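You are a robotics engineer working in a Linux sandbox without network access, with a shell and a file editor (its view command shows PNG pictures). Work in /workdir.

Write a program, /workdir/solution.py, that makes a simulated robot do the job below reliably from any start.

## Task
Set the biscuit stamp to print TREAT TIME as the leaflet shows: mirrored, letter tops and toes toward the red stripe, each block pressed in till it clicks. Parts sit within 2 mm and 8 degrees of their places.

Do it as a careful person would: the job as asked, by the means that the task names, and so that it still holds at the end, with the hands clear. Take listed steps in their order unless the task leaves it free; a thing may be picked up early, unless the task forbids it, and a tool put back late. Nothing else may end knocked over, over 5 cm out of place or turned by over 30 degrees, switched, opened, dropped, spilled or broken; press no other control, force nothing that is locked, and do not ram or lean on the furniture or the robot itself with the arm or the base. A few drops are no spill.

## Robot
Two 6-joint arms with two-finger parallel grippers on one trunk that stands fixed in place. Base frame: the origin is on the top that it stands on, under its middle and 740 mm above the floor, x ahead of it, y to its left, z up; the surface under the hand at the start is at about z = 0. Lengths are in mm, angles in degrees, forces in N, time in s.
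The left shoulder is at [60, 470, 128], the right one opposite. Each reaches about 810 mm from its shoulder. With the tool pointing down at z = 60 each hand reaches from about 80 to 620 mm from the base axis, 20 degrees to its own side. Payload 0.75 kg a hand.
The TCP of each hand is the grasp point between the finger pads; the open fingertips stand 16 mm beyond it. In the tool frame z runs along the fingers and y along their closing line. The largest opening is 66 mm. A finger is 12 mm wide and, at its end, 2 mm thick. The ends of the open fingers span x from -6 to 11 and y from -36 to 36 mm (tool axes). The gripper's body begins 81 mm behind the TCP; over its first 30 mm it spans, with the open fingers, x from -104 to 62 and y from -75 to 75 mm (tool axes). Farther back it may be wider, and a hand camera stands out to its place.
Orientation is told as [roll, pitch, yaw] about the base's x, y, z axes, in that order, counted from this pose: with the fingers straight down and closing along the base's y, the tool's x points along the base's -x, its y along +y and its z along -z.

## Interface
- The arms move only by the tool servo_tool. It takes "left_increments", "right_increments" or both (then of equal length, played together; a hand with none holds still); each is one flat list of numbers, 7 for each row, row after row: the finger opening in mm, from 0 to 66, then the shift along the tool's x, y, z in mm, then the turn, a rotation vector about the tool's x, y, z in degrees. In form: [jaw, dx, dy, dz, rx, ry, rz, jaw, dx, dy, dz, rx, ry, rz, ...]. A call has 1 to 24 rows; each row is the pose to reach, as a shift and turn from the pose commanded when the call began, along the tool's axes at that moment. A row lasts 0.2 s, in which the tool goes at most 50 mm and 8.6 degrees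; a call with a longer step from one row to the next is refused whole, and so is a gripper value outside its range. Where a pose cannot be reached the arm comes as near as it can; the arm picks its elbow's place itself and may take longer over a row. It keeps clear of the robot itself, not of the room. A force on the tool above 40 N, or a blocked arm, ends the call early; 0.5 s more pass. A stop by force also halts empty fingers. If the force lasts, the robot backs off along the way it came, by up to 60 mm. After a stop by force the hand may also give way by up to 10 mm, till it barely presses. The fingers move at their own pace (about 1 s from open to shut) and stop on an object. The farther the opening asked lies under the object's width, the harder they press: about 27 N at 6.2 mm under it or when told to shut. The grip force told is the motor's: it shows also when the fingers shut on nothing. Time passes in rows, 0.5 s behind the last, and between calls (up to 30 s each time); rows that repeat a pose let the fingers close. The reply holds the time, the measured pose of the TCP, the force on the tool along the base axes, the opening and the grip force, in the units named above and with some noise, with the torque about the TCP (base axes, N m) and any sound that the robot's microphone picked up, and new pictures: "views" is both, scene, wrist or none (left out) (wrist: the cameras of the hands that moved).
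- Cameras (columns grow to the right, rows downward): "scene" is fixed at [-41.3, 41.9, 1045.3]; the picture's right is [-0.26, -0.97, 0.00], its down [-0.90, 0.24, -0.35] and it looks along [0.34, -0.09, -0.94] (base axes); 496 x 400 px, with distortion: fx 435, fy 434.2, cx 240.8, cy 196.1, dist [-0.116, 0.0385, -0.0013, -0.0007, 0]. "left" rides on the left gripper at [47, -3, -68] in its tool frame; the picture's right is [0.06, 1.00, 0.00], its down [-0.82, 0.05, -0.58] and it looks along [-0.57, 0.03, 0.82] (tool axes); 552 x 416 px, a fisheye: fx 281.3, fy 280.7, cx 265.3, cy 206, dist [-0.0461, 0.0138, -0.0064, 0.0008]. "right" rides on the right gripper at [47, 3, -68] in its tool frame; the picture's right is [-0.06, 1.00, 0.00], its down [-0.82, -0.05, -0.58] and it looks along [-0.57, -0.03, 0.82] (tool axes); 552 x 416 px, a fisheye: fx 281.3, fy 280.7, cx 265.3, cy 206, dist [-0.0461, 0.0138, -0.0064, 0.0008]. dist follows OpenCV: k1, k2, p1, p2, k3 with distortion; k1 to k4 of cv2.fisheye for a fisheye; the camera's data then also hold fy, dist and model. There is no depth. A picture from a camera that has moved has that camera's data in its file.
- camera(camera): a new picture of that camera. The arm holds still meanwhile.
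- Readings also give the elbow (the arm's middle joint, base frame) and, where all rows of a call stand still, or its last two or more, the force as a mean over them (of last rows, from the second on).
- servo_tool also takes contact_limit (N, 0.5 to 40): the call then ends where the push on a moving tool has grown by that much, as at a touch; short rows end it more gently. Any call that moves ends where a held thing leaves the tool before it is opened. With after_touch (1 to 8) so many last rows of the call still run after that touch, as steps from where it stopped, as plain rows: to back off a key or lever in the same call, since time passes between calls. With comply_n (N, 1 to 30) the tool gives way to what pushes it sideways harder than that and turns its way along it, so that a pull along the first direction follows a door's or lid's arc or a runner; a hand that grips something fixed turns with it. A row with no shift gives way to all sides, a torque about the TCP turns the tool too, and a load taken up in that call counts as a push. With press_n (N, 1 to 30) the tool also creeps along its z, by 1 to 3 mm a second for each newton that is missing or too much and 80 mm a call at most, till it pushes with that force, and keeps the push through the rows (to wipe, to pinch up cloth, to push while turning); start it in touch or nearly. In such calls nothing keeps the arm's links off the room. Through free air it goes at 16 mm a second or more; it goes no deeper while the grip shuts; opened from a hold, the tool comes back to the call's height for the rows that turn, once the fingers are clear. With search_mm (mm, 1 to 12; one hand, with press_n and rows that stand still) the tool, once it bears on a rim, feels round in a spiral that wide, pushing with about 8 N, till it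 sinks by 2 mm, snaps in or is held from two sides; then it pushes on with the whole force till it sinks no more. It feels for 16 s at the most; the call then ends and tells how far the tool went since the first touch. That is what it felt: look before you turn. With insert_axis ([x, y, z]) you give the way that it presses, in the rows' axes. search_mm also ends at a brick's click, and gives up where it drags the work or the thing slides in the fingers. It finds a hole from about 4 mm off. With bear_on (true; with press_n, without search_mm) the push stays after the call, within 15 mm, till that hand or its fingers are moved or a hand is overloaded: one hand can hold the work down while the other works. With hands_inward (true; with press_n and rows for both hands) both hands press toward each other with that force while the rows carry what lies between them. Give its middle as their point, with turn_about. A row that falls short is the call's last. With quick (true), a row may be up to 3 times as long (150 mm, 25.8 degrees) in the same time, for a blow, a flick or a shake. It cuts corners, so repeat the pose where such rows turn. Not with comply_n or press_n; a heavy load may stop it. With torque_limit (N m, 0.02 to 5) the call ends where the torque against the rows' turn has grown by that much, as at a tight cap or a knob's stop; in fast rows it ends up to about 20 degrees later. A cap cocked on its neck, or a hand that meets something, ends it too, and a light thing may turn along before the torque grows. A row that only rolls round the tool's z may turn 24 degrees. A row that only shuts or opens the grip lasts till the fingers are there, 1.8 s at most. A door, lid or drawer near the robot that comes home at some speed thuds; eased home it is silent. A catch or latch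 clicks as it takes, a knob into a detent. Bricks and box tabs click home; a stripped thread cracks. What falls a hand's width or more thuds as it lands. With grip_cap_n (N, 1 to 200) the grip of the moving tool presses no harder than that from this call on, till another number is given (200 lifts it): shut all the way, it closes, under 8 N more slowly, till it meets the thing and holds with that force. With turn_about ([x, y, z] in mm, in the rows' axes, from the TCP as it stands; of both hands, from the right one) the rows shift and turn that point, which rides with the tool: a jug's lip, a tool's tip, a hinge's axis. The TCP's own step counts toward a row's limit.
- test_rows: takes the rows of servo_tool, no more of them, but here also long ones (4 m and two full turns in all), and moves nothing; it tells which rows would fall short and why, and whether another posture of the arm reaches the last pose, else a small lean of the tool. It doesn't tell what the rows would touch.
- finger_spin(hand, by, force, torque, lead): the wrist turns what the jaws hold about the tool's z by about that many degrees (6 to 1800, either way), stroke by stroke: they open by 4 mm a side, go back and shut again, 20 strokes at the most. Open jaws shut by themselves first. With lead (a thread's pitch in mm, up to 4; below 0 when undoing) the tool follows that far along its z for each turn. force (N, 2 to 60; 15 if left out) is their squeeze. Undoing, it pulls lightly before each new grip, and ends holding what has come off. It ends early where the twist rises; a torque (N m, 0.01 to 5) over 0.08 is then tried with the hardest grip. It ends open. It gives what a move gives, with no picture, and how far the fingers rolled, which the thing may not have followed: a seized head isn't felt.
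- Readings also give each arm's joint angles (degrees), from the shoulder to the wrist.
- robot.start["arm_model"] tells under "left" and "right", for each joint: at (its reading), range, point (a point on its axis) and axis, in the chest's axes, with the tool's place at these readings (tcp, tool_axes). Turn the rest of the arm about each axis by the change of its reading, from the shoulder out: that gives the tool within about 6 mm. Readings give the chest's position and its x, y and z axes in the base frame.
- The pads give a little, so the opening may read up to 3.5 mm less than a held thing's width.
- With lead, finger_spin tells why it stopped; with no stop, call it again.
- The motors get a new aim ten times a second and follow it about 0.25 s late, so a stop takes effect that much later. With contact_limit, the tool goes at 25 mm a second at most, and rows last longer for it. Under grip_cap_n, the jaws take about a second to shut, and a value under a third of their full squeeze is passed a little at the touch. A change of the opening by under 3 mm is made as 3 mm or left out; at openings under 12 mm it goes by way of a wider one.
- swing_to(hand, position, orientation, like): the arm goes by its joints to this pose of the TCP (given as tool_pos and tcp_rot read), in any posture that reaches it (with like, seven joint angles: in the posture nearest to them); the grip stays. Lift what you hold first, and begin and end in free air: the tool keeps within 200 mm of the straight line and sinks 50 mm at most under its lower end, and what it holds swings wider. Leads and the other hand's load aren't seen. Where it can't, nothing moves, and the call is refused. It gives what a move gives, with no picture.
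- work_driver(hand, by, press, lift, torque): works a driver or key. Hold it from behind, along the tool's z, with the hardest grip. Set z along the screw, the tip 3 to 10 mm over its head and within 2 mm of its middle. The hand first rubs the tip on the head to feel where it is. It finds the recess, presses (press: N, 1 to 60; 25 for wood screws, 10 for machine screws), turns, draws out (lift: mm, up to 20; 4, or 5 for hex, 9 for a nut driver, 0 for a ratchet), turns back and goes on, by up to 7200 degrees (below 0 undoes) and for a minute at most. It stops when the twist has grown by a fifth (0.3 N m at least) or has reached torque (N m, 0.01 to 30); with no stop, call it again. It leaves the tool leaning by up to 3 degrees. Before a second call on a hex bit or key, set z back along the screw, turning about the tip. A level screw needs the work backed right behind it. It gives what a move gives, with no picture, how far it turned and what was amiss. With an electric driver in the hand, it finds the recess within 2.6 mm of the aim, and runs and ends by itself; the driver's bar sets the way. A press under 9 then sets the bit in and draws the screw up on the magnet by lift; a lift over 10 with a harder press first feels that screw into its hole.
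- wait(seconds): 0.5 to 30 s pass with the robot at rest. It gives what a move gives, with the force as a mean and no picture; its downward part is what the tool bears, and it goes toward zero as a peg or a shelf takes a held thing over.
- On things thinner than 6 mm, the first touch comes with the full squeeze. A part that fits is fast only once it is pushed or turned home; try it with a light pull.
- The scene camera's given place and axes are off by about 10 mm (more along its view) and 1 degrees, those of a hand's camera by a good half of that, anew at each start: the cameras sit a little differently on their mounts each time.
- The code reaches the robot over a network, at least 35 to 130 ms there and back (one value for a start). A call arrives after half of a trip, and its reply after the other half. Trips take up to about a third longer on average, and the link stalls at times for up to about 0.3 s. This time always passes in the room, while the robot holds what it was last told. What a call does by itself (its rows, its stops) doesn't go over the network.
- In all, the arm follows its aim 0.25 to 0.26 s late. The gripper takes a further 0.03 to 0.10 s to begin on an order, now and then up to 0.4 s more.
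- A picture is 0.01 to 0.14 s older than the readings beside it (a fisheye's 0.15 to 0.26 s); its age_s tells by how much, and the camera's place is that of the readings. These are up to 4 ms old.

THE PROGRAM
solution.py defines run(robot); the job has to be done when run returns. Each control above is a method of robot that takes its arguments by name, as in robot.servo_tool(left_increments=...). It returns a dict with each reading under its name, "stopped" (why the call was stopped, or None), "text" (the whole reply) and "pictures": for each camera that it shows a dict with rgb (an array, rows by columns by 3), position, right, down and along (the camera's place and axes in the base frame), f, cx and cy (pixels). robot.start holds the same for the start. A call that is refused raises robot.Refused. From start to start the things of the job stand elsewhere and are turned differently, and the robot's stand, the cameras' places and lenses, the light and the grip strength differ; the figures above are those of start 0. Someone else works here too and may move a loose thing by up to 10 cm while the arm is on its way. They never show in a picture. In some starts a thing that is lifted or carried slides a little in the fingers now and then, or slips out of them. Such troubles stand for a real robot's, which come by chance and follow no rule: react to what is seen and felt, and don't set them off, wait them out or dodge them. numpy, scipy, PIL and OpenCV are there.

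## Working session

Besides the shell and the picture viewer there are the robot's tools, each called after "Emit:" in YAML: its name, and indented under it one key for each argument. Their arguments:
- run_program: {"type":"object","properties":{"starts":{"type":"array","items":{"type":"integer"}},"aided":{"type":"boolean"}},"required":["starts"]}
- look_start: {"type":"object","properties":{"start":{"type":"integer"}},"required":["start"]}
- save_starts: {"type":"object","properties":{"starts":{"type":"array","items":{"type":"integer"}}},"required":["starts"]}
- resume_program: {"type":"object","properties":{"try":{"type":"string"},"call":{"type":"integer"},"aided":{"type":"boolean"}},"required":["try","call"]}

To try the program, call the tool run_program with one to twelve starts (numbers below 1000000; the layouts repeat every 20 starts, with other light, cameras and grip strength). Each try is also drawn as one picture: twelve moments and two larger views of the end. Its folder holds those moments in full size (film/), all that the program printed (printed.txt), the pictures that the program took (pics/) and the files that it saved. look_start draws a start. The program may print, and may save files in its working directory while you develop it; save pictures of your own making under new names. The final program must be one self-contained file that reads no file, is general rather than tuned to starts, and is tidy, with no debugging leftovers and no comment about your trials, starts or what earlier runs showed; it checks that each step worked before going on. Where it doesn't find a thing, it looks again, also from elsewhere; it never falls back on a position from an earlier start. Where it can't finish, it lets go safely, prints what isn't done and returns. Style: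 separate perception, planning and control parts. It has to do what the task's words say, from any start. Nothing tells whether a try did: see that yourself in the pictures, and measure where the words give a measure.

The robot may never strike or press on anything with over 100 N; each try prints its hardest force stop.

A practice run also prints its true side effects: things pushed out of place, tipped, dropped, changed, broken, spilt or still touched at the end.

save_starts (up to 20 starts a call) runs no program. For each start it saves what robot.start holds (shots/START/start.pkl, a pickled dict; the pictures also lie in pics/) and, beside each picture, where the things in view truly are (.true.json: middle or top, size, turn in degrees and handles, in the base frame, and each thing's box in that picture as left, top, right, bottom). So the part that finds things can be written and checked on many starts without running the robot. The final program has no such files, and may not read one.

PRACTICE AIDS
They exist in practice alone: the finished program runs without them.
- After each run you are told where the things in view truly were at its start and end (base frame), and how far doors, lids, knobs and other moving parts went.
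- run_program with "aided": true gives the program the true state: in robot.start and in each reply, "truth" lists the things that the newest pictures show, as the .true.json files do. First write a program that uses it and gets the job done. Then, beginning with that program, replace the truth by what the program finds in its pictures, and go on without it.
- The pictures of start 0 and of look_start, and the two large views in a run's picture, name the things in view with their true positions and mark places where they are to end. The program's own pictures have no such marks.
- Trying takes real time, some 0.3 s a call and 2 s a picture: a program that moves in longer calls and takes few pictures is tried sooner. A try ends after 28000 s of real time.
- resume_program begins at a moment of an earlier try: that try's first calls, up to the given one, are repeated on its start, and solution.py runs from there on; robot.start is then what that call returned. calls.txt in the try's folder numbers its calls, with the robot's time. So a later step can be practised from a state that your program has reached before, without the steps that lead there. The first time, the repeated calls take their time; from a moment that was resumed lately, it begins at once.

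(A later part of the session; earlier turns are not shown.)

```bash
cd /workdir && cat src/g_glyph.py src/g_stock.py src/h_kin.py src/i_paths.py
```

```text
# ---- the glyphs -------------------------------------------------------------

def strokes(*lines, width=1.7):
    """The bars that make up lines through points of a letter's grid."""
    bars = []
    for line in lines:
        points = 2.88 * np.array(line)
            beyond, aside = unit(b - a) * 0.3, unit(b - a)[::-1] * [1, -1] * width / 2
            bars.append(np.array([a - beyond + aside, a - beyond - aside, b + beyond - aside, b + beyond + aside]))
    return bars


def discs(*circles):
    angles = np.linspace(0, 2 * np.pi, 20, endpoint=False)
    return [np.c_[x + radius * np.cos(angles), y + radius * np.sin(angles)] for x, y, radius in circles]


# Convex parts of the glyphs as they stand on the blocks (mirrored), top toward +y.
GLYPHS = {
    "I": strokes([(0, 3), (0, -3)]),
    "T": strokes([(0, 3), (0, -3)], [(-2, 3), (2, 3)]),
    "E": strokes([(-2, 3), (2, 3), (2, -3), (-2, -3)], [(2, 0), (-1, 0)]),
    "M": strokes([(-2, -3), (-2, 3), (0, -1), (2, 3), (2, -3)]),
    "A": strokes([(-2, -3), (0, 3), (2, -3)], [(-1.33, -1), (1.33, -1)]),
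    "R": strokes([(2, -3), (2, 3), (-1, 3), (-2, 2), (-2, 1), (-1, 0), (2, 0)], [(0, 0), (-2, -3)]),
    "bone": strokes([(0, 2), (0, -2)], width=3.2) + discs(*itertools.product((-2.25, 2.25), (-6.75, 6.75), [2.6])),
    "paw": discs((0, -3.95, 3.8), (-5.65, 1.65, 1.5), (5.65, 1.65, 1.5), (-2.2, 5.8, 1.5), (2.2, 5.8, 1.5))}
SYMMETRIC = ("I", "bone")
HALF_TURN = pose(rotation=turn(180 * Z))
GOOD_MATCH = 0.75
CELL, FACE = 0.25, np.array([30, 44])     # the grid on which a block's face is looked at, and its half size in cells


def glyph_image(name, eye):
    """What a raised glyph hides of the head's top, seen from an eye in the block's frame."""
    image = np.zeros(4 * (2 * FACE[::-1] + 1), np.uint8)
    gain = (eye[2] - GLYPH[0][2]) / (eye[2] - GLYPH[1][2])
    for part in GLYPHS[name]:
        points = 4 * (np.vstack([part, eye[:2] + (part - eye[:2]) * gain]) / CELL + FACE) + 1.5
        cv2.fillConvexPoly(image, cv2.convexHull(np.rint(16 * points).astype(np.int32)), 255, shift=4)
    image = cv2.resize(image, None, fx=0.25, fy=0.25, interpolation=cv2.INTER_AREA)
    return cv2.GaussianBlur(image.astype(np.float32), (0, 0), 0.35 / CELL)


def match_glyphs(picture, frame, names, play, hidden=None):
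    """For a block (camera frame): how well each glyph fits its face, and with what shift; nothing if that doesn't show."""
    eye, rim = inverse(frame)[:3, 3], int(play / CELL)
    flat, shown = picture.flatten(frame @ pose(GLYPH[0][2] * Z), *(np.arange(-n, n + 1) * CELL for n in FACE + rim), hidden)
    if eye[2] < 0.55 * np.linalg.norm(eye) or shown[rim:-rim, rim:-rim].mean() < 0.9:
        return []
    brown = np.log((flat[..., 0] + 4) / (flat[..., 1] + 4))     # unlike darkness, this doesn't follow the shadows
    ground, glyph = np.percentile(brown[rim:-rim, rim:-rim], (25, 93))
    brown = np.clip((brown - ground) / (0.7 * (glyph - ground) + 1e-3), 0, 1).astype(np.float32)
    matches = []
    for name in names:
        match = cv2.matchTemplate(brown, glyph_image(name, eye), cv2.TM_CCOEFF_NORMED)
        _, score, _, place = cv2.minMaxLoc(cv2.resize(match, None, fx=4, fy=4, interpolation=cv2.INTER_CUBIC))
        matches.append((score, name, np.r_[((np.array(place) + 0.5) / 4 - 0.5 - rim) * CELL, 0]))
    return matches


def rank_glyphs(picture, frame, hidden=None, play=1.5):
    """(score, glyph, whether half a turn round) for all that a block's face may show, the best first."""
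    matches = [(score, name, False) for score, name, _ in match_glyphs(picture, frame, GLYPHS, play, hidden)]
    matches += [(score, name, True) for score, name, _ in
                match_glyphs(picture, frame @ HALF_TURN, set(GLYPHS) - set(SYMMETRIC), play, hidden)]
    return sorted(matches, reverse=True)


def read_glyph(picture, frame, hidden=None, play=1.5):
    """The glyph on a block (camera frame) and whether it stands half a turn round; None unless that is clear."""
    matches = rank_glyphs(picture, frame, hidden, play)
    read_glyph.matches = matches
    return matches[0][1:] if matches and matches[0][0] > GOOD_MATCH and matches[0][0] - matches[1][0] > 0.06 else None


def find_mark(picture, frame, name, play, hidden):
    """The pixel of the middle of a block's face (camera frame), told by its glyph, or None."""
    for score, _, shift in match_glyphs(picture, frame, [name] if name else [], play, hidden):
        if score > GOOD_MATCH:
            return picture.project(carry(frame, shift + FACE_MIDDLE))
    return None


# ---- keeping stock of the loose blocks ----------------------------------------

def note_glyph(picture, block, hidden=None):
    """Read a block's glyph, if the picture shows it."""
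    found = read_glyph(picture, inverse(picture.frame) @ block.frame, hidden)
    trace("glyph", picture, block, found)
    if found:
        block.readings = block.readings + 1 if found == (block.glyph, False) else 1
        block.glyph, block.frame = found[0], block.frame @ HALF_TURN if found[1] else block.frame


def confirm_block(picture, block):
    """Bring a block's pose up to date from a close picture, or doubt it if it isn't there."""
    fit = refit(picture, block.frame)
    trace("refit", picture, fit, block.frame)
    near = distance(fit.frame, block.frame) < 3.5 and angle_between(fit.frame, block.frame) < 4
    if fit.rating > 1 or fit.support > 0.65 and fit.rating > 0.6 or near and fit.support > 0.55 and fit.rating > 0.15:
        block.frame = levelled(fit.frame)
        note_glyph(picture, block)
    else:
        block.doubt()


def block_at(picture, blocks, spot):
    """The block, if any, that a pale spot in this picture belongs to."""
    eye = picture.frame[:3, 3]
    misses = [np.linalg.norm(np.cross(block.position - eye, unit(spot - eye))) for block in blocks]
    return blocks[int(np.argmin(misses))] if blocks and min(misses) < 20 else None


def loose_spots(world, picture, within):
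    """Pale spots that aren't part of the bar, the leaflet or the robot."""
    camera = inverse(picture.frame) @ world.bar
    picture.cover(picture.hidden, carry(camera, box_corners(*BAR)), 1)
    for index in world.filled:
        picture.cover(picture.hidden, carry(camera @ seat(index), box_corners(*BLOCK)), 3)
    spots = find_spots(picture, within)
    return [spot for spot in spots if world.in_work_area(spot) and world.distances(spot, blocks=[]) > 4]


def note_spots(world, picture, within):
    """Add the spots of a picture from afar as blocks that still need a close look."""
    for spot in loose_spots(world, picture, within):
        if block_at(picture, world.blocks, spot) is None:
            world.blocks.append(Block(pose(spot)))


def note_blocks(world, picture, within):
    """Identify what a close picture shows, apart from the blocks that are known already."""
    for spot in loose_spots(world, picture, within):
        known = block_at(picture, world.blocks, spot)
        if known is not None and known.sure:
            continue
        fit = identify(picture, spot, world.levels(spot))
        trace("identify", picture, fit, spot)
        enough = 0.75 - 0.08 * max(0, len(known.views) - 1) if known else 0.75     # a crowded block never rates high
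        if fit.rating > enough and shows_whole(picture, fit.frame[:3, 3]):
            block = known or Block(None)
            block.frame, block.sure = levelled(fit.frame), True
            note_glyph(picture, block)
            world.blocks = [other for other in world.blocks if other is not known
                            and distance(other.frame, block.frame) > (15 if other.sure else 25)] + [block]
        elif known is not None and (fit.rating > 0.3 or not shows_whole(picture, spot)):
            known.frame, known.sighted = pose(spot), picture
        elif known is None and fit.rating > 0.4:
            world.blocks.append(Block(pose(spot)))


# =============================================================================
# The arm's model and its calibration
# =============================================================================

JOINTS = [0, 1, 3, 4, 5, 6]     # the third of the seven readings is a joint that this arm doesn't have


class Kinematics:
    """A waist, a shoulder, an elbow and a wrist of three joints whose axes meet.  Takes stacks of postures too."""

    def __init__(self, start, hand):
        model = start["arm_model"][hand]
        chest = pose(start["chest position"], nearest_rotation(np.array(start["chest axes"], float).T))
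        self.limits = np.array(model["range"], float)[JOINTS]
        self._refer(np.array(model["at"], float)[JOINTS], carry(chest, np.array(model["point"])[JOINTS]),
                    unit(np.array(model["axis"], float)[JOINTS] @ chest[:3, :3].T),
                    chest @ pose(model["tcp"], nearest_rotation(np.array(model["tool_axes"], float).T)))
        straight = self.at * [0, 1, 1, 0, 0, 0]
        tool, points, axes = self.chain(straight)
        self._refer(straight, points, axes, tool)
        self.shoulder = self.points[1]

    def _refer(self, at, points, axes, tool):
        self.at, self.points, self.axes, self.tool = at, points, axes, tool
        self._cross = np.array([np.cross(np.eye(3), axis) for axis in axes])

    def _turns(self, joints):
        angles = np.radians(joints - self.at)[..., None, None]
        return np.eye(3) + np.sin(angles) * self._cross + (1 - np.cos(angles)) * (self._cross @ self._cross)

    def chain(self, joints):
        """The tool's pose, and a point on each joint's axis with that axis."""
        turns, rotation, shift, points, axes = self._turns(joints), np.eye(3), np.zeros(joints.shape[:-1] + (3,)), [], []
        for j in range(6):
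            points.append(rotation @ self.points[j] + shift)
            rotation = rotation @ turns[..., j, :, :]
            axes.append(rotation @ self.axes[j])
            shift = points[j] - rotation @ self.points[j]
        return pose(shift, rotation) @ self.tool, np.stack(points, -2), np.stack(axes, -2)

    def forward(self, joints):
        return self.chain(np.asarray(joints, float))[0]

    def linearise(self, joints, target):
        """The Jacobian at these joint angles and what is left to go to the target, in base axes."""
        tool, points, axes = self.chain(joints)
        gap = np.r_[target[:3, 3] - tool[:3, 3], turn_vector(target[:3, :3] @ tool[:3, :3].T)]
        return np.vstack([np.radians(np.cross(axes, tool[:3, 3] - points)).T, axes.T]), gap

    def posture(self, target):
        """Joint angles for a pose, with the elbow up and the wrist bent down; NaN where it is out of reach."""
        def rise(vector):
            return np.arctan2(vector[..., 2], np.hypot(vector[..., 0], vector[..., 1]))

        upper, lower, span = self.points[2] - self.shoulder, self.points[4] - self.points[2], self.points[4] - self.shoulder
        a, b = np.linalg.norm(upper), np.linalg.norm(lower)
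        wrist = target[..., :3, :] @ np.r_[carry(inverse(self.tool), self.points[4]), 1] - self.shoulder
        c = np.linalg.norm(wrist, axis=-1)
        c = np.where((c > abs(a - b) + 1) & (c < a + b), c, np.nan)
        at_shoulder, at_elbow = np.arccos((a * a + c * c - b * b) / (2 * a * c)), np.arccos((a * a + b * b - c * c) / (2 * a * b))
        lift = np.arctan2(upper[2], upper @ unit(span * [1, 1, 0]))
        down = np.sign(self.axes[1:3] @ np.cross(Z, span))
        joints = np.zeros(c.shape + (6,)) + self.at
        joints[..., 0] = wrap((heading(wrist) - heading(span)) * self.axes[0, 2])
        joints[..., 1] += down[0] * np.degrees(lift - rise(wrist) - at_shoulder)
        joints[..., 2] += down[1] * np.degrees(np.arccos(-upper @ lower / (a * b)) - at_elbow)
        turns = self._turns(joints)
        forearm = turns[..., 0, :, :] @ turns[..., 1, :, :] @ turns[..., 2, :, :]
        basis = nearest_rotation(np.c_[self.axes[3], self.axes[4], np.cross(self.axes[3], self.axes[4])])
        m = basis.T @ np.swapaxes(forearm, -1, -2) @ target[..., :3, :3] @ self.tool[:3, :3].T @ basis
        joints[..., 3] = np.degrees(np.arctan2(m[..., 1, 0], -m[..., 2, 0]))
        joints[..., 4] = np.degrees(np.arccos(np.clip(m[..., 0, 0], -1, 1)))
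        joints[..., 5] = np.degrees(np.arctan2(m[..., 0, 1], m[..., 0, 2])) * np.sign(self.axes[5] @ self.axes[3])
        return joints

    def room(self, joints):
        """Degrees left to the nearest joint limit, to the stretched elbow or to the straight wrist."""
        low = np.maximum(self.limits[:, 0], [-180, -180, 26, -115, 20, -180])
        high = np.minimum(self.limits[:, 1], [180, 180, 166, 115, 180, 180])
        return np.nan_to_num(np.minimum(joints - low, high - joints).min(-1), nan=-90.0)


class Calibration:
    """Offsets of the joints' readings and of the camera's mount, fitted to views of the bar."""

    SPREAD = np.r_[[2.5] * 6, [0.7] * 3]
    SLACK = np.diag(np.r_[[0.5] * 3, [0.12] * 3] ** 2)

    def __init__(self, kinematics, mount):
        self.kinematics, self.seen_mount = kinematics, mount
        self.values, self.views = np.zeros(9), []

    @property
    def offsets(self):
        return self.values[:6]

    def mount(self, values=None):
        """The mount's error is a turn about the finger ends, whose place in the picture is known."""
        values = self.values if values is None else values
        return pose(FINGER_END, turn(values[6:])) @ pose(-FINGER_END) @ self.seen_mount

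    def camera(self, joints, values=None):
        values = self.values if values is None else values
        return self.kinematics.forward(joints + values[:6]) @ self.mount(values)

    def add(self, joints, fit):
        covariance = 6 * np.linalg.inv(fit.information + 1e-3 * np.eye(6)) + self.SLACK
        self.views.append((joints, fit.frame, np.linalg.cholesky(np.linalg.inv(covariance)).T))

    def residuals(self, values, bar):
        misses = [weight @ untwist(inverse(self.camera(joints, values) @ seen) @ bar)
                  for joints, seen, weight in self.views]
        return np.concatenate(misses + [values / self.SPREAD])

    def misfit(self, mount, bar):
        """How badly the views agree with each other if the camera sits so."""
        trial = Calibration(self.kinematics, mount)
        trial.views = self.views
        bar = calibrate([trial], bar)
        return np.abs(trial.residuals(trial.values, bar)).mean()


def level_pose(x, y, yaw, height=BAR_TOP):
    return pose([x, y, height], turn(yaw * Z))


def calibrate(calibrations, bar):
    """Fit both arms' calibrations and the bar's pose together; returns that pose."""
    def residuals(values):
        frame = level_pose(*values[:3])
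        return np.concatenate([calibration.residuals(part, frame)
                               for calibration, part in zip(calibrations, values[3:].reshape(-1, 9))])

    first = np.concatenate([[bar[0, 3], bar[1, 3], heading(bar[:3, 0])]] + [c.values for c in calibrations])
    values = least_squares(residuals, first, loss="soft_l1", f_scale=2.0, max_nfev=12).x
    for calibration, part in zip(calibrations, values[3:].reshape(-1, 9)):
        calibration.values = part
    return level_pose(*values[:3])


# =============================================================================
# Planning
# =============================================================================

# Sections through a finger (z, x from, x to, y from, y to; y counted from its pad) and boxes of the hand's body.
FINGER_SECTIONS = ((16, -1.6, 8.7, 0, 2), (6, -5.5, 11, 0, 6), (-7, -11, 14, 1, 12), (-21, -19, 19, 2, 20),
                   (-34, -27, 26, 3, 29), (-50, -25, 23, 4, 30), (-68, -25, 23, 4, 30))
HAND_BOXES = (((-38, -75, -100), (28, 75, -76)), ((30, -12, -92), (62, 12, -76)), ((40, -10, -76), (54, 10, -66)),
              ((-104, -26, -135), (-55, 26, -81)), ((-42, -42, -228), (42, 42, -128)))
BODY_MARGIN, FOREARM_RADIUS = 6.0, 40.0


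def lattice(low, high, spacing):
    """Points on the surface of a box."""
    axes = [np.linspace(a, b, int(np.ceil((b - a) / spacing)) + 1) for a, b in zip(low, high)]
    points = np.array(list(itertools.product(*axes)))
    return points[(np.isclose(points, low) | np.isclose(points, high)).any(1)]


FINGER_POINTS = np.vstack([lattice((x0, y0, z), (x1, y1, z), 15) for z, x0, x1, y0, y1 in FINGER_SECTIONS])
BODY_POINTS = np.vstack([lattice(low, high, 22 if high[2] > -90 else 45) for low, high in HAND_BOXES])


class World:
    """What is known of the room: the bar, the board, the loose blocks and the pockets that are filled."""

    def __init__(self, shoulders):
        self.bar = self.board = None
        self.blocks, self.filled = [], set()
        # The robot's own stand, as (x, y, radius, top).
        self.posts = np.array([(0, 0, 26, 1200), (0, 0, 54, 75)] + [
            (x + ahead, y, radius, top) for x, y, _ in shoulders
            for ahead, radius, top in ((0, 112, 80), (0, 62, 170), (-140, 80, 80))], np.float32)

    def boxes(self, blocks):
        """Obstacles as (frame, low corner, high corner)."""
        boxes = [(pose(), (-2000, -2000, -200), (2000, 2000, 0))]
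        if self.board is not None:
            boxes += [(self.board, *box) for box in (BOARD, CRADLE, BEHIND_BOARD)]
            boxes += [(self.board @ LEAFLET_FACE, (-600, 0, 0), (600, 200, 310)), (self.bar, *BAR)]
            boxes += [(self.bar @ seat(index), *BLOCK) for index in self.filled]
        return boxes + [(block.frame, *BLOCK) if block.sure else (pose(block.position), (-20, -20, -12), (20, 20, 18))
                        for block in blocks]

    def distances(self, points, blocks):
        """From each point to the nearest obstacle, with these loose blocks; below 0 inside one."""
        frames, low, high = (np.array(part, np.float32) for part in zip(*self.boxes(blocks)))
        rotations = frames[:, :3, :3]
        middles = np.einsum("ki,kij->kj", frames[:, :3, 3], rotations) + (low + high) / 2
        flat = points.reshape(-1, 3).T.astype(np.float32)
        local = rotations.transpose(2, 0, 1).reshape(-1, 3) @ flat
        beyond = np.abs(local.reshape(3, len(frames), -1) - middles.T[..., None]) - (high - low).T[..., None] / 2
        gaps = np.sqrt((np.maximum(beyond, 0) ** 2).sum(0)) + np.minimum(beyond.max(0), 0)
        x, y, radius, top = self.posts.T[..., None]
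        posts = np.maximum(np.hypot(flat[0] - x, flat[1] - y) - radius, flat[2] - top)
        return np.minimum(gaps.min(0), posts.min(0)).reshape(points.shape[:-1])

    def clearance(self, kinematics, joints, opening, ignore=None, load=None):
        """How far the hand, its load (a pose in the tool frame) and the forearm stay from everything."""
        tools, pivots, _ = kinematics.chain(np.atleast_2d(joints))
        finger = FINGER_POINTS + opening / 2 * Y
        near = np.vstack([finger, finger * [1, -1, 1]] + ([] if load is None else [carry(load, lattice(*BLOCK, 13))]))
        shares = np.linspace(0, 1, 9)[:, None]
        forearm = pivots[:, 2:3] * shares + pivots[:, 4:5] * (1 - shares)
        points = np.concatenate([carry(tools, np.vstack([near, BODY_POINTS])), forearm], 1)
        margins = np.r_[[0] * len(near), [BODY_MARGIN] * len(BODY_POINTS), [FOREARM_RADIUS] * len(shares)]
        return (self.distances(points, [block for block in self.blocks if block is not ignore]) - margins).min(1)

    def free_spots(self, ignore=None):
        """Places on the board where a block can be set down, and how far each is from other things."""
        spots = np.array(list(itertools.product(np.arange(-280, 281, 20), np.arange(-85, 186, 15), [BOARD[1][2]])))
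        gaps = np.linalg.norm(np.maximum(np.abs(spots[:, :2]) - CRADLE[1][:2], 0), axis=1) + 20
        spots = carry(self.board, spots)
        for x, y, radius, _ in self.posts:
            gaps = np.minimum(gaps, np.hypot(spots[:, 0] - x, spots[:, 1] - y) - radius - 50)
        for block in self.blocks:
            if block is not ignore:
                gaps = np.minimum(gaps, np.linalg.norm((spots - block.position)[:, :2], axis=1))
        return spots[gaps > 48], gaps[gaps > 48]

    def inside_board(self, position):
        """How far a place lies within the board's edges."""
        local = carry(inverse(self.board), position)
        return min(*(local - BOARD[0])[:2], *(BOARD[1] - local)[:2])

    def in_work_area(self, position):
        return position[0] > 20 and self.inside_board(position) > -150

    def levels(self, position):
        """Heights that a block at this place may rest on, the likeliest first."""
        inside = self.inside_board(position)
        return [BOARD_TOP] if inside > 25 else [0.0] if inside < -25 else [BOARD_TOP, 0.0][::1 if inside > 0 else -1]


def sweep(kinematics, postures, step, swing=7.0):
    """Joint angles from posture to posture, at most `step` mm and `swing` degrees of the tool apart."""
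    path = [postures[0]]
    for goal in postures[1:]:
        tools = kinematics.forward(np.linspace(path[-1], goal, 9))
        pace = max(max(distance(a, b) / step, angle_between(a, b) / swing) for a, b in zip(tools, tools[1:]))
        if pace > 1e-3:
            path += list(np.linspace(path[-1], goal, int(np.ceil(8 * pace)) + 1)[1:])
    return np.array(path if len(path) > 1 else 2 * path)


# Ways to leave a place: up, back toward the shoulder and away from the robot's stand.
DETOURS = ((25, 0, 0), (25, 20, 0), (55, 0, 0), (55, 45, 0), (55, 0, 60), (100, 0, 0), (50, 120, 0), (110, 110, 0), (110, 220, 0))


def route(world, kinematics, start, goal, opening, load=None):
    """The lowest way between two postures that keeps well clear of everything, else a slower, narrow one, or None."""
    def detours(joints):
        tool = kinematics.forward(joints)
        inward = unit((kinematics.shoulder - tool[:3, 3]) * [1, 1, 0])
        options = [(0, joints)]
        for up, back, ahead in DETOURS:
            posture = kinematics.posture(shifted(tool, up * Z + back * inward + ahead * X))
            posture[5] = joints[5] + wrap(posture[5] - joints[5])
            if kinematics.room(posture) > 0:
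                options.append((up + 0.5 * (back + ahead), posture))
        return options

    ways = []
    for (_, first), (_, last) in sorted(itertools.product(detours(start), detours(goal)),
                                        key=lambda pair: pair[0][0] + pair[1][0]):
        path = sweep(kinematics, [start, first, last, goal], 20.0)
        gaps = world.clearance(kinematics, path, opening, load=load)
        rows = np.arange(len(path))
        needed = np.minimum(18.0, np.minimum(gaps[0] + 2.0 * rows, gaps[-1] + 2.0 * rows[::-1]) - 2.0)
        if (gaps >= needed).all():
            return sweep(kinematics, [start, first, last, goal], 38.0)[1:]
        if gaps.min() >= min(8.0, gaps[0] - 1, gaps[-1] - 1):
            ways.append(((needed - gaps).max(), path))
    return min(ways, key=lambda way: way[0])[1][1:] if ways else None


LOOK_AT = np.array([10.0, 0.0, 72.0])     # a place in the tool frame that the hand camera sees well


def viewpoints(world, arms, position, farther=0.0):
    """(arm, posture) from which a hand camera sees a place from near, the best first."""
    options, others = [], [block for block in world.blocks if np.linalg.norm(block.position - position) > 25]
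    for arm in arms:
        for lean, cost in ((-15, 0), (0, 15), (15, 40), (30, 70)):
            tools = np.array([tool_pose(position, yaw, lean) for yaw in range(-180, 180, 20)]) @ pose(-LOOK_AT - farther * Z)
            postures = arm.kinematics.posture(tools)
            room = arm.kinematics.room(postures)
            costs = cost + 0.25 * np.abs(postures - arm.true_joints).max(1) + 2 * np.maximum(0, 20 - room) \
                + 0.3 * np.linalg.norm(position - arm.kinematics.shoulder)
            options += [(costs[i], arm, postures[i], tools[i]) for i in np.flatnonzero(room > 3)]
    for _, arm, posture, tool in sorted(options, key=lambda option: option[0]):
        sight = np.linspace(position, carry(tool, arm.calibration.seen_mount[:3, 3]), 12)[3:]
        if world.clearance(arm.kinematics, posture, OPEN)[0] > 12 and world.distances(sight, others).min() > 3:
            yield arm, posture
```

```bash
cd /workdir && cat src/j_plan.py src/k_arm.py
```

```text
# ---- taking and setting down --------------------------------------------------
#
# The hand can't lean far enough to put a lying block straight into the bar.  So it takes the block
# with a lean one way, sets it down upright with a lean the other way, and takes it again from above.
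# A block that is out of reach for that is first carried to a better place.

HOLD = np.array([3.5, 0.0, 13.0])     # the middle of a gripped block in the tool frame
HOVER, ABOVE_SEAT = 28.0, 30.0        # heights from which the hand looks and goes straight down
LEANS = (0, -20, 20, -40, 32, -48)
TIPS_NEEDED = {"upright": 0, "flat": 1, "on edge": 1, "inverted": 2}


# From roomy to cramped: how much wider than the block the jaws open, how much higher they grip, the clearance needed.
FITS = ((16, 0, 4.0), (8, 3, 2.0), (7, 5, -1.5))


class Grasp:
    """An arm's hold on a block: that one's pose in the tool frame and its width between the pads."""

    def __init__(self, arm, hold, width, cramped):
        self.arm, self.hold, self.width = arm, hold, width
        self.opening, self.margin = width + FITS[cramped][0], FITS[cramped][2]
        self.cramped, self.direct, self.tries, self.mark, self.dipped = cramped, False, 0, None, False

    def tool(self, frame):
        return frame @ inverse(self.hold)


def grasps(arms, frame, cramped=0):
    """The ways to take a resting block."""
    for axis, sign, lean in itertools.product(np.flatnonzero(np.abs(frame[2, :3]) < 0.5), (1, -1), LEANS):
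        middle = frame[:3, 3] + frame[:3, axis] * (BLOCK[0] + BLOCK[1])[axis] / 2 + FITS[cramped][1] * Z
        tool = tool_pose(middle, heading(sign * frame[:3, axis]) - 90, lean) @ pose(-HOLD)
        for arm in arms:
            yield Grasp(arm, inverse(tool) @ frame, (BLOCK[1] - BLOCK[0])[axis], cramped)


def grounded(frame):
    """A resting block's pose, put right down on the nearest level."""
    height = frame[2, 3] - RESTS[rest_of(frame)][1]
    return shifted(frame, min((level - height for level in (0.0, BOARD_TOP, BAR_TOP)), key=abs) * Z)


def lowest_point(frame):
    """The height of a block's lowest corner."""
    return min(carry(frame, box_corners(*box))[:, 2].min() for box in (HEAD, FOOT, GLYPH))


def tilt(frame):
    return angle_between(frame, levelled(frame))


def releases(hold):
    """Poses of the tool, at yaw 0, in which a block held so touches down at the origin and comes to rest."""
    for up in np.vstack([hold[:3, :3].T, -hold[:3, :3].T]):
        needed = np.degrees(np.arctan2(up[0], -up[2]))
        for lean in {np.clip(needed, -40, 32), np.clip(needed, -48, 40)}:
            if abs(up[1]) < 0.3 and abs(lean - needed) < 12:
                tool = tool_pose((0, 0, 0), 0, lean)
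                yield shifted(tool, -np.r_[(tool @ hold)[:2, 3], lowest_point(tool @ hold)])


def effort(arm, tools, since):
    """A cost for poses of the tool: far from a posture or the shoulder and near the limits is dear, out of reach endless."""
    postures = arm.kinematics.posture(tools)
    room = np.minimum(arm.kinematics.room(postures), arm.kinematics.room(arm.kinematics.posture(shifted(tools, HOVER * Z))))
    stretch = np.maximum(0, np.linalg.norm(tools[..., :3, 3] - arm.kinematics.shoulder, axis=-1) - 580)
    return np.where(room > 4, 0.2 * np.abs(postures - since).max(-1) + 3 * np.maximum(0, 20 - room) + 0.5 * stretch, np.inf)


def has_room(world, grasp, tools, block):
    """Whether the open hand fits at these poses, which lie just over the ground, and on its way down to them."""
    kinematics = grasp.arm.kinematics
    return np.all([world.clearance(kinematics, kinematics.posture(shifted(tools, up * Z)), grasp.opening, block)
                   > grasp.margin for up in (3, HOVER)], 0)


def plan_pocket(world, grasp, glyph):
    """The pocket's number and the block's pose there (bar frame) for a block held so, or None."""
    arm, (x, _, z), options = grasp.arm, grasp.hold[:3, 3] - HOLD, []
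    if abs(grasp.hold[1, 1]) < 0.9 or grasp.hold[2, 2] > -0.992 or abs(x) > 3.5 or not -3 < z < 5:
        return None
    for index in set(range(len(ROW))) - world.filled:
        if glyph in (ROW[index], None):
            for place in (seat(index), seat(index) @ HALF_TURN)[:1 + (glyph in SYMMETRIC or glyph is None)]:
                neighbours = len(world.filled & {index - 1, index + 1})
                options.append((effort(arm, grasp.tool(world.bar @ place), arm.true_joints) + 10 * neighbours ** 2, index, place))
    cost, *best = min(options, key=lambda option: option[0], default=[np.inf])
    return best if cost < np.inf else None


class PocketSearch:
    """Where to aim a block: each time that it stops on an edge, the pocket is less likely to lie there."""

    OFFSETS = np.stack(np.meshgrid(*[np.arange(-3.6, 3.7, 0.15)] * 2, [0]), -1)[:, :, 0]

    def __init__(self, target):
        self.target = target
        squares = (self.OFFSETS ** 2).sum(-1)
        self.chance = np.exp(-squares / (2 * 0.5 ** 2)) + 0.04 * np.exp(-squares / (2 * 1.4 ** 2))

    def best(self):
        chance = cv2.GaussianBlur(self.chance, (0, 0), 4)
        return self.target @ pose(self.OFFSETS.reshape(-1, 3)[chance.argmax()])

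    def missed(self, tool, play):
        """Note a stop with the tool at this pose; `play` is the room along and across the bar."""
        offset = (inverse(self.target) @ tool)[:2, 3]
        self.chance *= 1 - 0.8 * np.exp(-(((self.OFFSETS[..., :2] - offset) / play) ** 4).sum(-1))


def plan_press(world, arms, index):
    """An arm, and its tool's pose in the bar's frame, that has its shut fingers on the block in a pocket."""
    tools = [tool_pose(carry(seat(index), GLYPH[1][2] * Z), yaw) @ pose(-FINGER_END) for yaw in (0, 180)]
    return min(itertools.product(arms, tools), key=lambda pair: effort(pair[0], world.bar @ pair[1], pair[0].true_joints))


def advances(world, grasp, frame, glyph):
    """Whether a block taken so can go into the bar or be tipped."""
    tips = TIPS_NEEDED[rest_of(frame)]
    if not tips:
        return plan_pocket(world, grasp, glyph) is not None
    return any(TIPS_NEEDED[rest_of(tool @ grasp.hold)] < tips for tool in releases(grasp.hold))


class SetDown:
    def __init__(self, cost, tool, frame, onward):
        self.cost, self.tool, self.frame, self.onward = cost, tool, frame, onward


def plan_set_down(world, arms, grasp, block, tool_now):
    """Where to set a held block down so that it is tipped as far as can be and easy to take again, or None."""
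    arm, options = grasp.arm, []
    spots, gaps = world.free_spots(block)
    spins = np.array([turn(yaw * Z) for yaw in range(0, 360, 20)])
    places = pose(spots[:, None], spins).reshape(-1, 4, 4)
    away = np.linalg.norm(spots - tool_now[:3, 3], axis=1) + np.linalg.norm(spots - world.bar[:3, 3], axis=1)
    base = np.repeat(np.maximum(0, 70 - gaps) + 0.1 * away, len(spins))
    for release in releases(grasp.hold):
        rest = rest_of(release @ grasp.hold)
        resting = pose(RESTS[rest][1] * Z, levelled(release @ grasp.hold)[:3, :3])
        costs = base + effort(arm, places @ release, arm.kinematics.posture(tool_now)) + 1000 * TIPS_NEEDED[rest] \
            + 2 * tilt(release @ grasp.hold)
        chosen = np.flatnonzero(costs < np.inf)
        tools, frames, costs = places[chosen] @ release, places[chosen] @ resting, costs[chosen]
        onward = [other for other in grasps(arms, resting) if advances(world, other, resting, block.glyph)]
        efforts = np.array([effort(other.arm, other.tool(frames), other.arm.kinematics.posture(tools) if other.arm is arm
                                   else other.arm.true_joints) for other in onward]).reshape(len(onward), len(chosen))
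        for part in np.array_split(np.argsort(costs + efforts.min(0, initial=400))[:600], 20):
            part = part[has_room(world, grasp, tools[part], block)] if len(part) else part
            extra = np.full(len(part), 400.0)
            for other, row in zip(onward, efforts[:, part]):
                reached = np.flatnonzero(row < extra)
                if len(reached):
                    reached = reached[has_room(world, other, other.tool(frames[part[reached]]), block)]
                    extra[reached] = row[reached]
            options += [SetDown(costs[i] + more, tools[i], frames[i], more < 400) for i, more in zip(part, extra)]
            if (extra < 400).any():
                break
    return min(options, key=lambda option: option.cost, default=None)


def plan_grasp(world, arms, blocks):
    """The next block and the grasp on it: one that brings it nearer to the bar, else one that carries it to a better place."""
    options = []
    for block, cramped in itertools.product(blocks, range(len(FITS))):
        frame = grounded(block.frame)
        for grasp in grasps(arms, frame, cramped):
            tool = grasp.tool(frame)
            cost = effort(grasp.arm, tool, grasp.arm.true_joints)
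            if cost < np.inf:
                grasp.direct = not cramped and advances(world, grasp, frame, block.glyph)
                cost += 600 * TIPS_NEEDED[rest_of(frame)] + 300 * (not grasp.direct) + 900 * cramped \
                    + 100 * (abs(grasp.hold[1, 2]) > 0.5) + 60 * (1 + tool[2, 2]) + 40 * (tool[2, 0] > 0.1) \
                    + 250 * sum(angle_between(tool, earlier) < 10 for earlier in block.missed) + 700 * max(0, block.attempts - 4)
                options.append((cost, block, grasp, tool))
    for _, block, grasp, tool in sorted(options, key=lambda option: option[0]):
        if has_room(world, grasp, tool, block)[0]:
            if grasp.direct and rest_of(block.frame) == "upright":
                return block, grasp
            plan = plan_set_down(world, arms, grasp, block, tool)
            if plan and (plan.onward or TIPS_NEEDED[rest_of(plan.frame)] < TIPS_NEEDED[rest_of(block.frame)]):
                return block, grasp
    return None


def renew_grasp(world, block, old, planned):
    """The same grasp on a block that has been seen anew, or None if it no longer serves."""
    frame = grounded(block.frame)
    for grasp in grasps([old.arm], frame, old.cramped):
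        tool = grasp.tool(frame)
        if distance(tool, planned) < 12 and angle_between(tool, planned) < 12 and abs(tool[2, 0] - planned[2, 0]) < 0.01:
            grasp.margin -= 1.5
            if old.arm.kinematics.room(old.arm.kinematics.posture(tool)) > 1 and has_room(world, grasp, tool, block)[0] \
                    and (not old.direct or advances(world, grasp, frame, block.glyph)):
                return grasp
    return None


# =============================================================================
# Control
# =============================================================================

class Trouble(Exception):
    """A step didn't work; the job looks again and goes on if it can."""


OPEN = 66.0
FRICTION_LAG = np.array([0.15, 0.65, 0.33, 0.12, 0.17, 0.12])     # degrees that each joint trails its aim
STIFFNESS = np.array([0.75, 4.6, 4.0, 0.17, 0.65, 0.18])          # N m for each degree that it is held back
SHOULDER = 1
TOUCH, DIP_FORCE = 8.5, 11.0                                      # N upward: surely a touch; the most that a dip bears


def told_pose(reply, hand):
    roll, pitch, yaw = reply[hand + "_tcp_rot"]
    return pose(reply[hand + "_tool_pos"], turn(yaw * Z) @ turn(pitch * Y) @ turn(roll * X) @ FINGERS_DOWN)


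class Arm:
    """One arm, moved in true base coordinates, with its joints' friction made up for."""

    def __init__(self, robot, hand):
        self.robot, self.hand = robot, hand
        self.side = 1 if hand == "left" else -1
        self.kinematics = Kinematics(robot.start, hand)
        first = Picture(robot.start["pictures"][hand])
        self.told_mount = inverse(told_pose(robot.start, hand)) @ first.told
        self.calibration = Calibration(self.kinematics, self.told_mount)
        self.jaw = min(OPEN, robot.start[hand + "_opening"])
        self.clicked = self.popped = False
        self._read(robot.start)
        self.aim = self.joints.copy()
        self.rest = self.kinematics.posture(tool_pose(self.kinematics.shoulder * [1, 0.96, 0] + [170, 0, 250], -20 * self.side))

    # ---- readings ----

    def _read(self, reply):
        joints = np.array(reply[self.hand + "_joint angles"], float)[JOINTS]
        jacobian, gap = self.kinematics.linearise(joints, told_pose(reply, self.hand))
        weighted = jacobian.T / np.r_[[0.2] * 3, [0.06] * 3] ** 2
        self.joints = joints + np.linalg.solve(weighted @ jacobian + np.eye(6) / 0.035 ** 2, weighted @ gap)
        self.opening = reply[self.hand + "_opening"]
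        self.force = np.array(reply[self.hand + "_force"], float)
        self.reply = reply
        heard = str(reply.get("heard"))
        self.clicked |= "snap" in heard or "click" in heard
        self.popped |= "pop" in heard

    @property
    def true_joints(self):
        return self.joints + self.calibration.offsets

    @property
    def tool(self):
        return self.kinematics.forward(self.true_joints)

    def look(self):
        """A picture from the hand's camera, placed by the calibration, with the fingers masked."""
        self._send([self.aim], rest=0, views="wrist")
        picture = Picture(self.reply["pictures"][self.hand])
        picture.joints, picture.tool = self.joints, self.tool
        picture.frame = self.calibration.camera(self.joints)
        cover_fingers(picture, self.calibration.mount(), self.opening)
        return picture

    # ---- moves ----

    def _send(self, aims, rest=1, **options):
        """Go through these joint aims and stay at the last for some rows; returns whether nothing hindered it."""
        aims = np.vstack([sweep(self.kinematics, [self.aim, *aims], 48.0, 8.3)[1:]] + [aims[-1]] * rest)
        for part in np.array_split(aims, -(-len(aims) // 22)):
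            base = inverse(self.kinematics.forward(self.aim))
            rows = [float(value) for tool in self.kinematics.forward(part) for value in (self.jaw, *untwist(base @ tool))]
            self._read(self.robot.servo_tool(**{self.hand + "_increments": rows}, **options))
            trace("call", self, part, options)
            if self.reply["stopped"] or "out of reach" in self.reply["text"]:
                self.aim = self.joints.copy()
                return False
            self.aim = part[-1]
        return True

    def follow(self, path, jaw=None, touching=False):
        """Go through true joint angles, one a row; returns whether the end was reached unhindered."""
        if jaw is not None:
            self.jaw = jaw
        last, ways, aims = self.joints, np.zeros(6, int), []
        turned = self.joints.copy()
        for joints in np.array(path) - self.calibration.offsets:
            change = np.where(np.abs(joints - last) > 0.04, np.sign(joints - last), 0).astype(int)
            turned = np.where((change != 0) & (change != ways), last, turned)
            ways = np.where(change != 0, change, ways)
            last = np.where(change != 0, joints, last)
            aims.append(joints + ways * FRICTION_LAG)
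        if not self._send(aims):
            return False
        if not touching and self.force[2] > TOUCH:
            self.relax()
            return False
        if not touching:
            ways = np.where(np.abs(self.joints - turned) > 0.1, np.sign(self.joints - turned), ways)
            drift = (self.aim - self.joints - ways * FRICTION_LAG) * (ways != 0)
            self.aim = self.aim - drift * (0.9 if len(path) > 3 else 0.55)
        return True

    def _posture(self, target):
        """The joint angles for a pose that is near."""
        goal = self.kinematics.posture(target)
        goal[5] = self.joints[5] + wrap(goal[5] - self.joints[5])
        if self.kinematics.room(goal) < -3:
            raise Trouble(f"the {self.hand} arm can't reach there")
        return goal + np.linalg.solve(*self.kinematics.linearise(goal, target))

    def line(self, target, step=12.0, touching=False):
        """Go straight to a pose that is near."""
        return self.follow(sweep(self.kinematics, [self.true_joints, self._posture(target)], step)[1:], touching=touching)

    def lift(self, height=HOVER):
        """Go straight up; returns whether the hand got there."""
        goal = shifted(self.tool, height * Z)
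        for _ in range(3):
            if self.line(goal) and self.tool[2, 3] > goal[2, 3] - 8:
                return True
        return False

    def settle(self, target, within, tries):
        """Close in on a pose that is near; returns whether nothing was in the way.

        A joint moves by jerks, so as few of them are used as will do.
        """
        weights = 1 / np.array([0.7 * within, 0.7 * within, 1.0, 0.8, 0.8, 0.8])
        for _ in range(tries):
            jacobian, gap = self.kinematics.linearise(self.true_joints, target)
            if np.linalg.norm(gap[:2]) < within and abs(gap[2]) < max(1.5, within) and np.abs(gap[3:]).max() < max(1.2, within):
                break
            slope, miss = jacobian * weights[:, None], gap * weights
            steps = [np.linalg.lstsq(slope * used, miss, rcond=None)[0] * used for used in itertools.product((0, 1), repeat=6)]
            step = min(steps, key=lambda step: ((miss - slope @ step) ** 2).sum() + ((0.06 * slope[:, step != 0]) ** 2).sum())
            if not self.follow([self.true_joints + step]):
                return False
        return True

    def dip(self, through, above, below):
        """Go down through a pose by the shoulder alone: the other joints keep still, and so the way is true."""
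        posture = self._posture(through)
        mm_per_degree = self.kinematics.linearise(posture, through)[0][2, SHOULDER]
        per_mm = np.eye(6)[SHOULDER] / mm_per_degree
        start = self.kinematics.forward(posture + above * per_mm)
        if self.line(start, 5) and self.settle(start, 0.5, 4):
            trace("at", self, start)
            below = min(below + 0.4 * FRICTION_LAG[SHOULDER] * abs(mm_per_degree),
                        max(5.5, DIP_FORCE * np.degrees(mm_per_degree ** 2) / 1000 / STIFFNESS[SHOULDER]))
            depth = self.tool[2, 3] - through[2, 3] + below
            self.follow(self.true_joints - np.linspace(0, depth, 4)[1:, None] * per_mm, touching=True)

    def grip(self, jaw):
        """Open or shut the jaws with the arm at rest."""
        self.jaw = jaw
        self._send([self.joints], rest=2)

    def push(self, force):
        """Bear straight down on what the tool touches: the soft joints turn their aims' lead into that force."""
        jacobian, _ = self.kinematics.linearise(self.true_joints, self.tool)
        lead = -force * np.degrees(jacobian[2]) / 1000 / STIFFNESS
        aim = self.joints + lead + np.sign(lead) * (np.abs(lead) > 0.2) * FRICTION_LAG
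        return self._send(np.linspace(self.aim, aim, 4)[1:])

    def relax(self):
        """Stop pushing."""
        self._send(np.linspace(self.aim, self.joints, 3)[1:])
```

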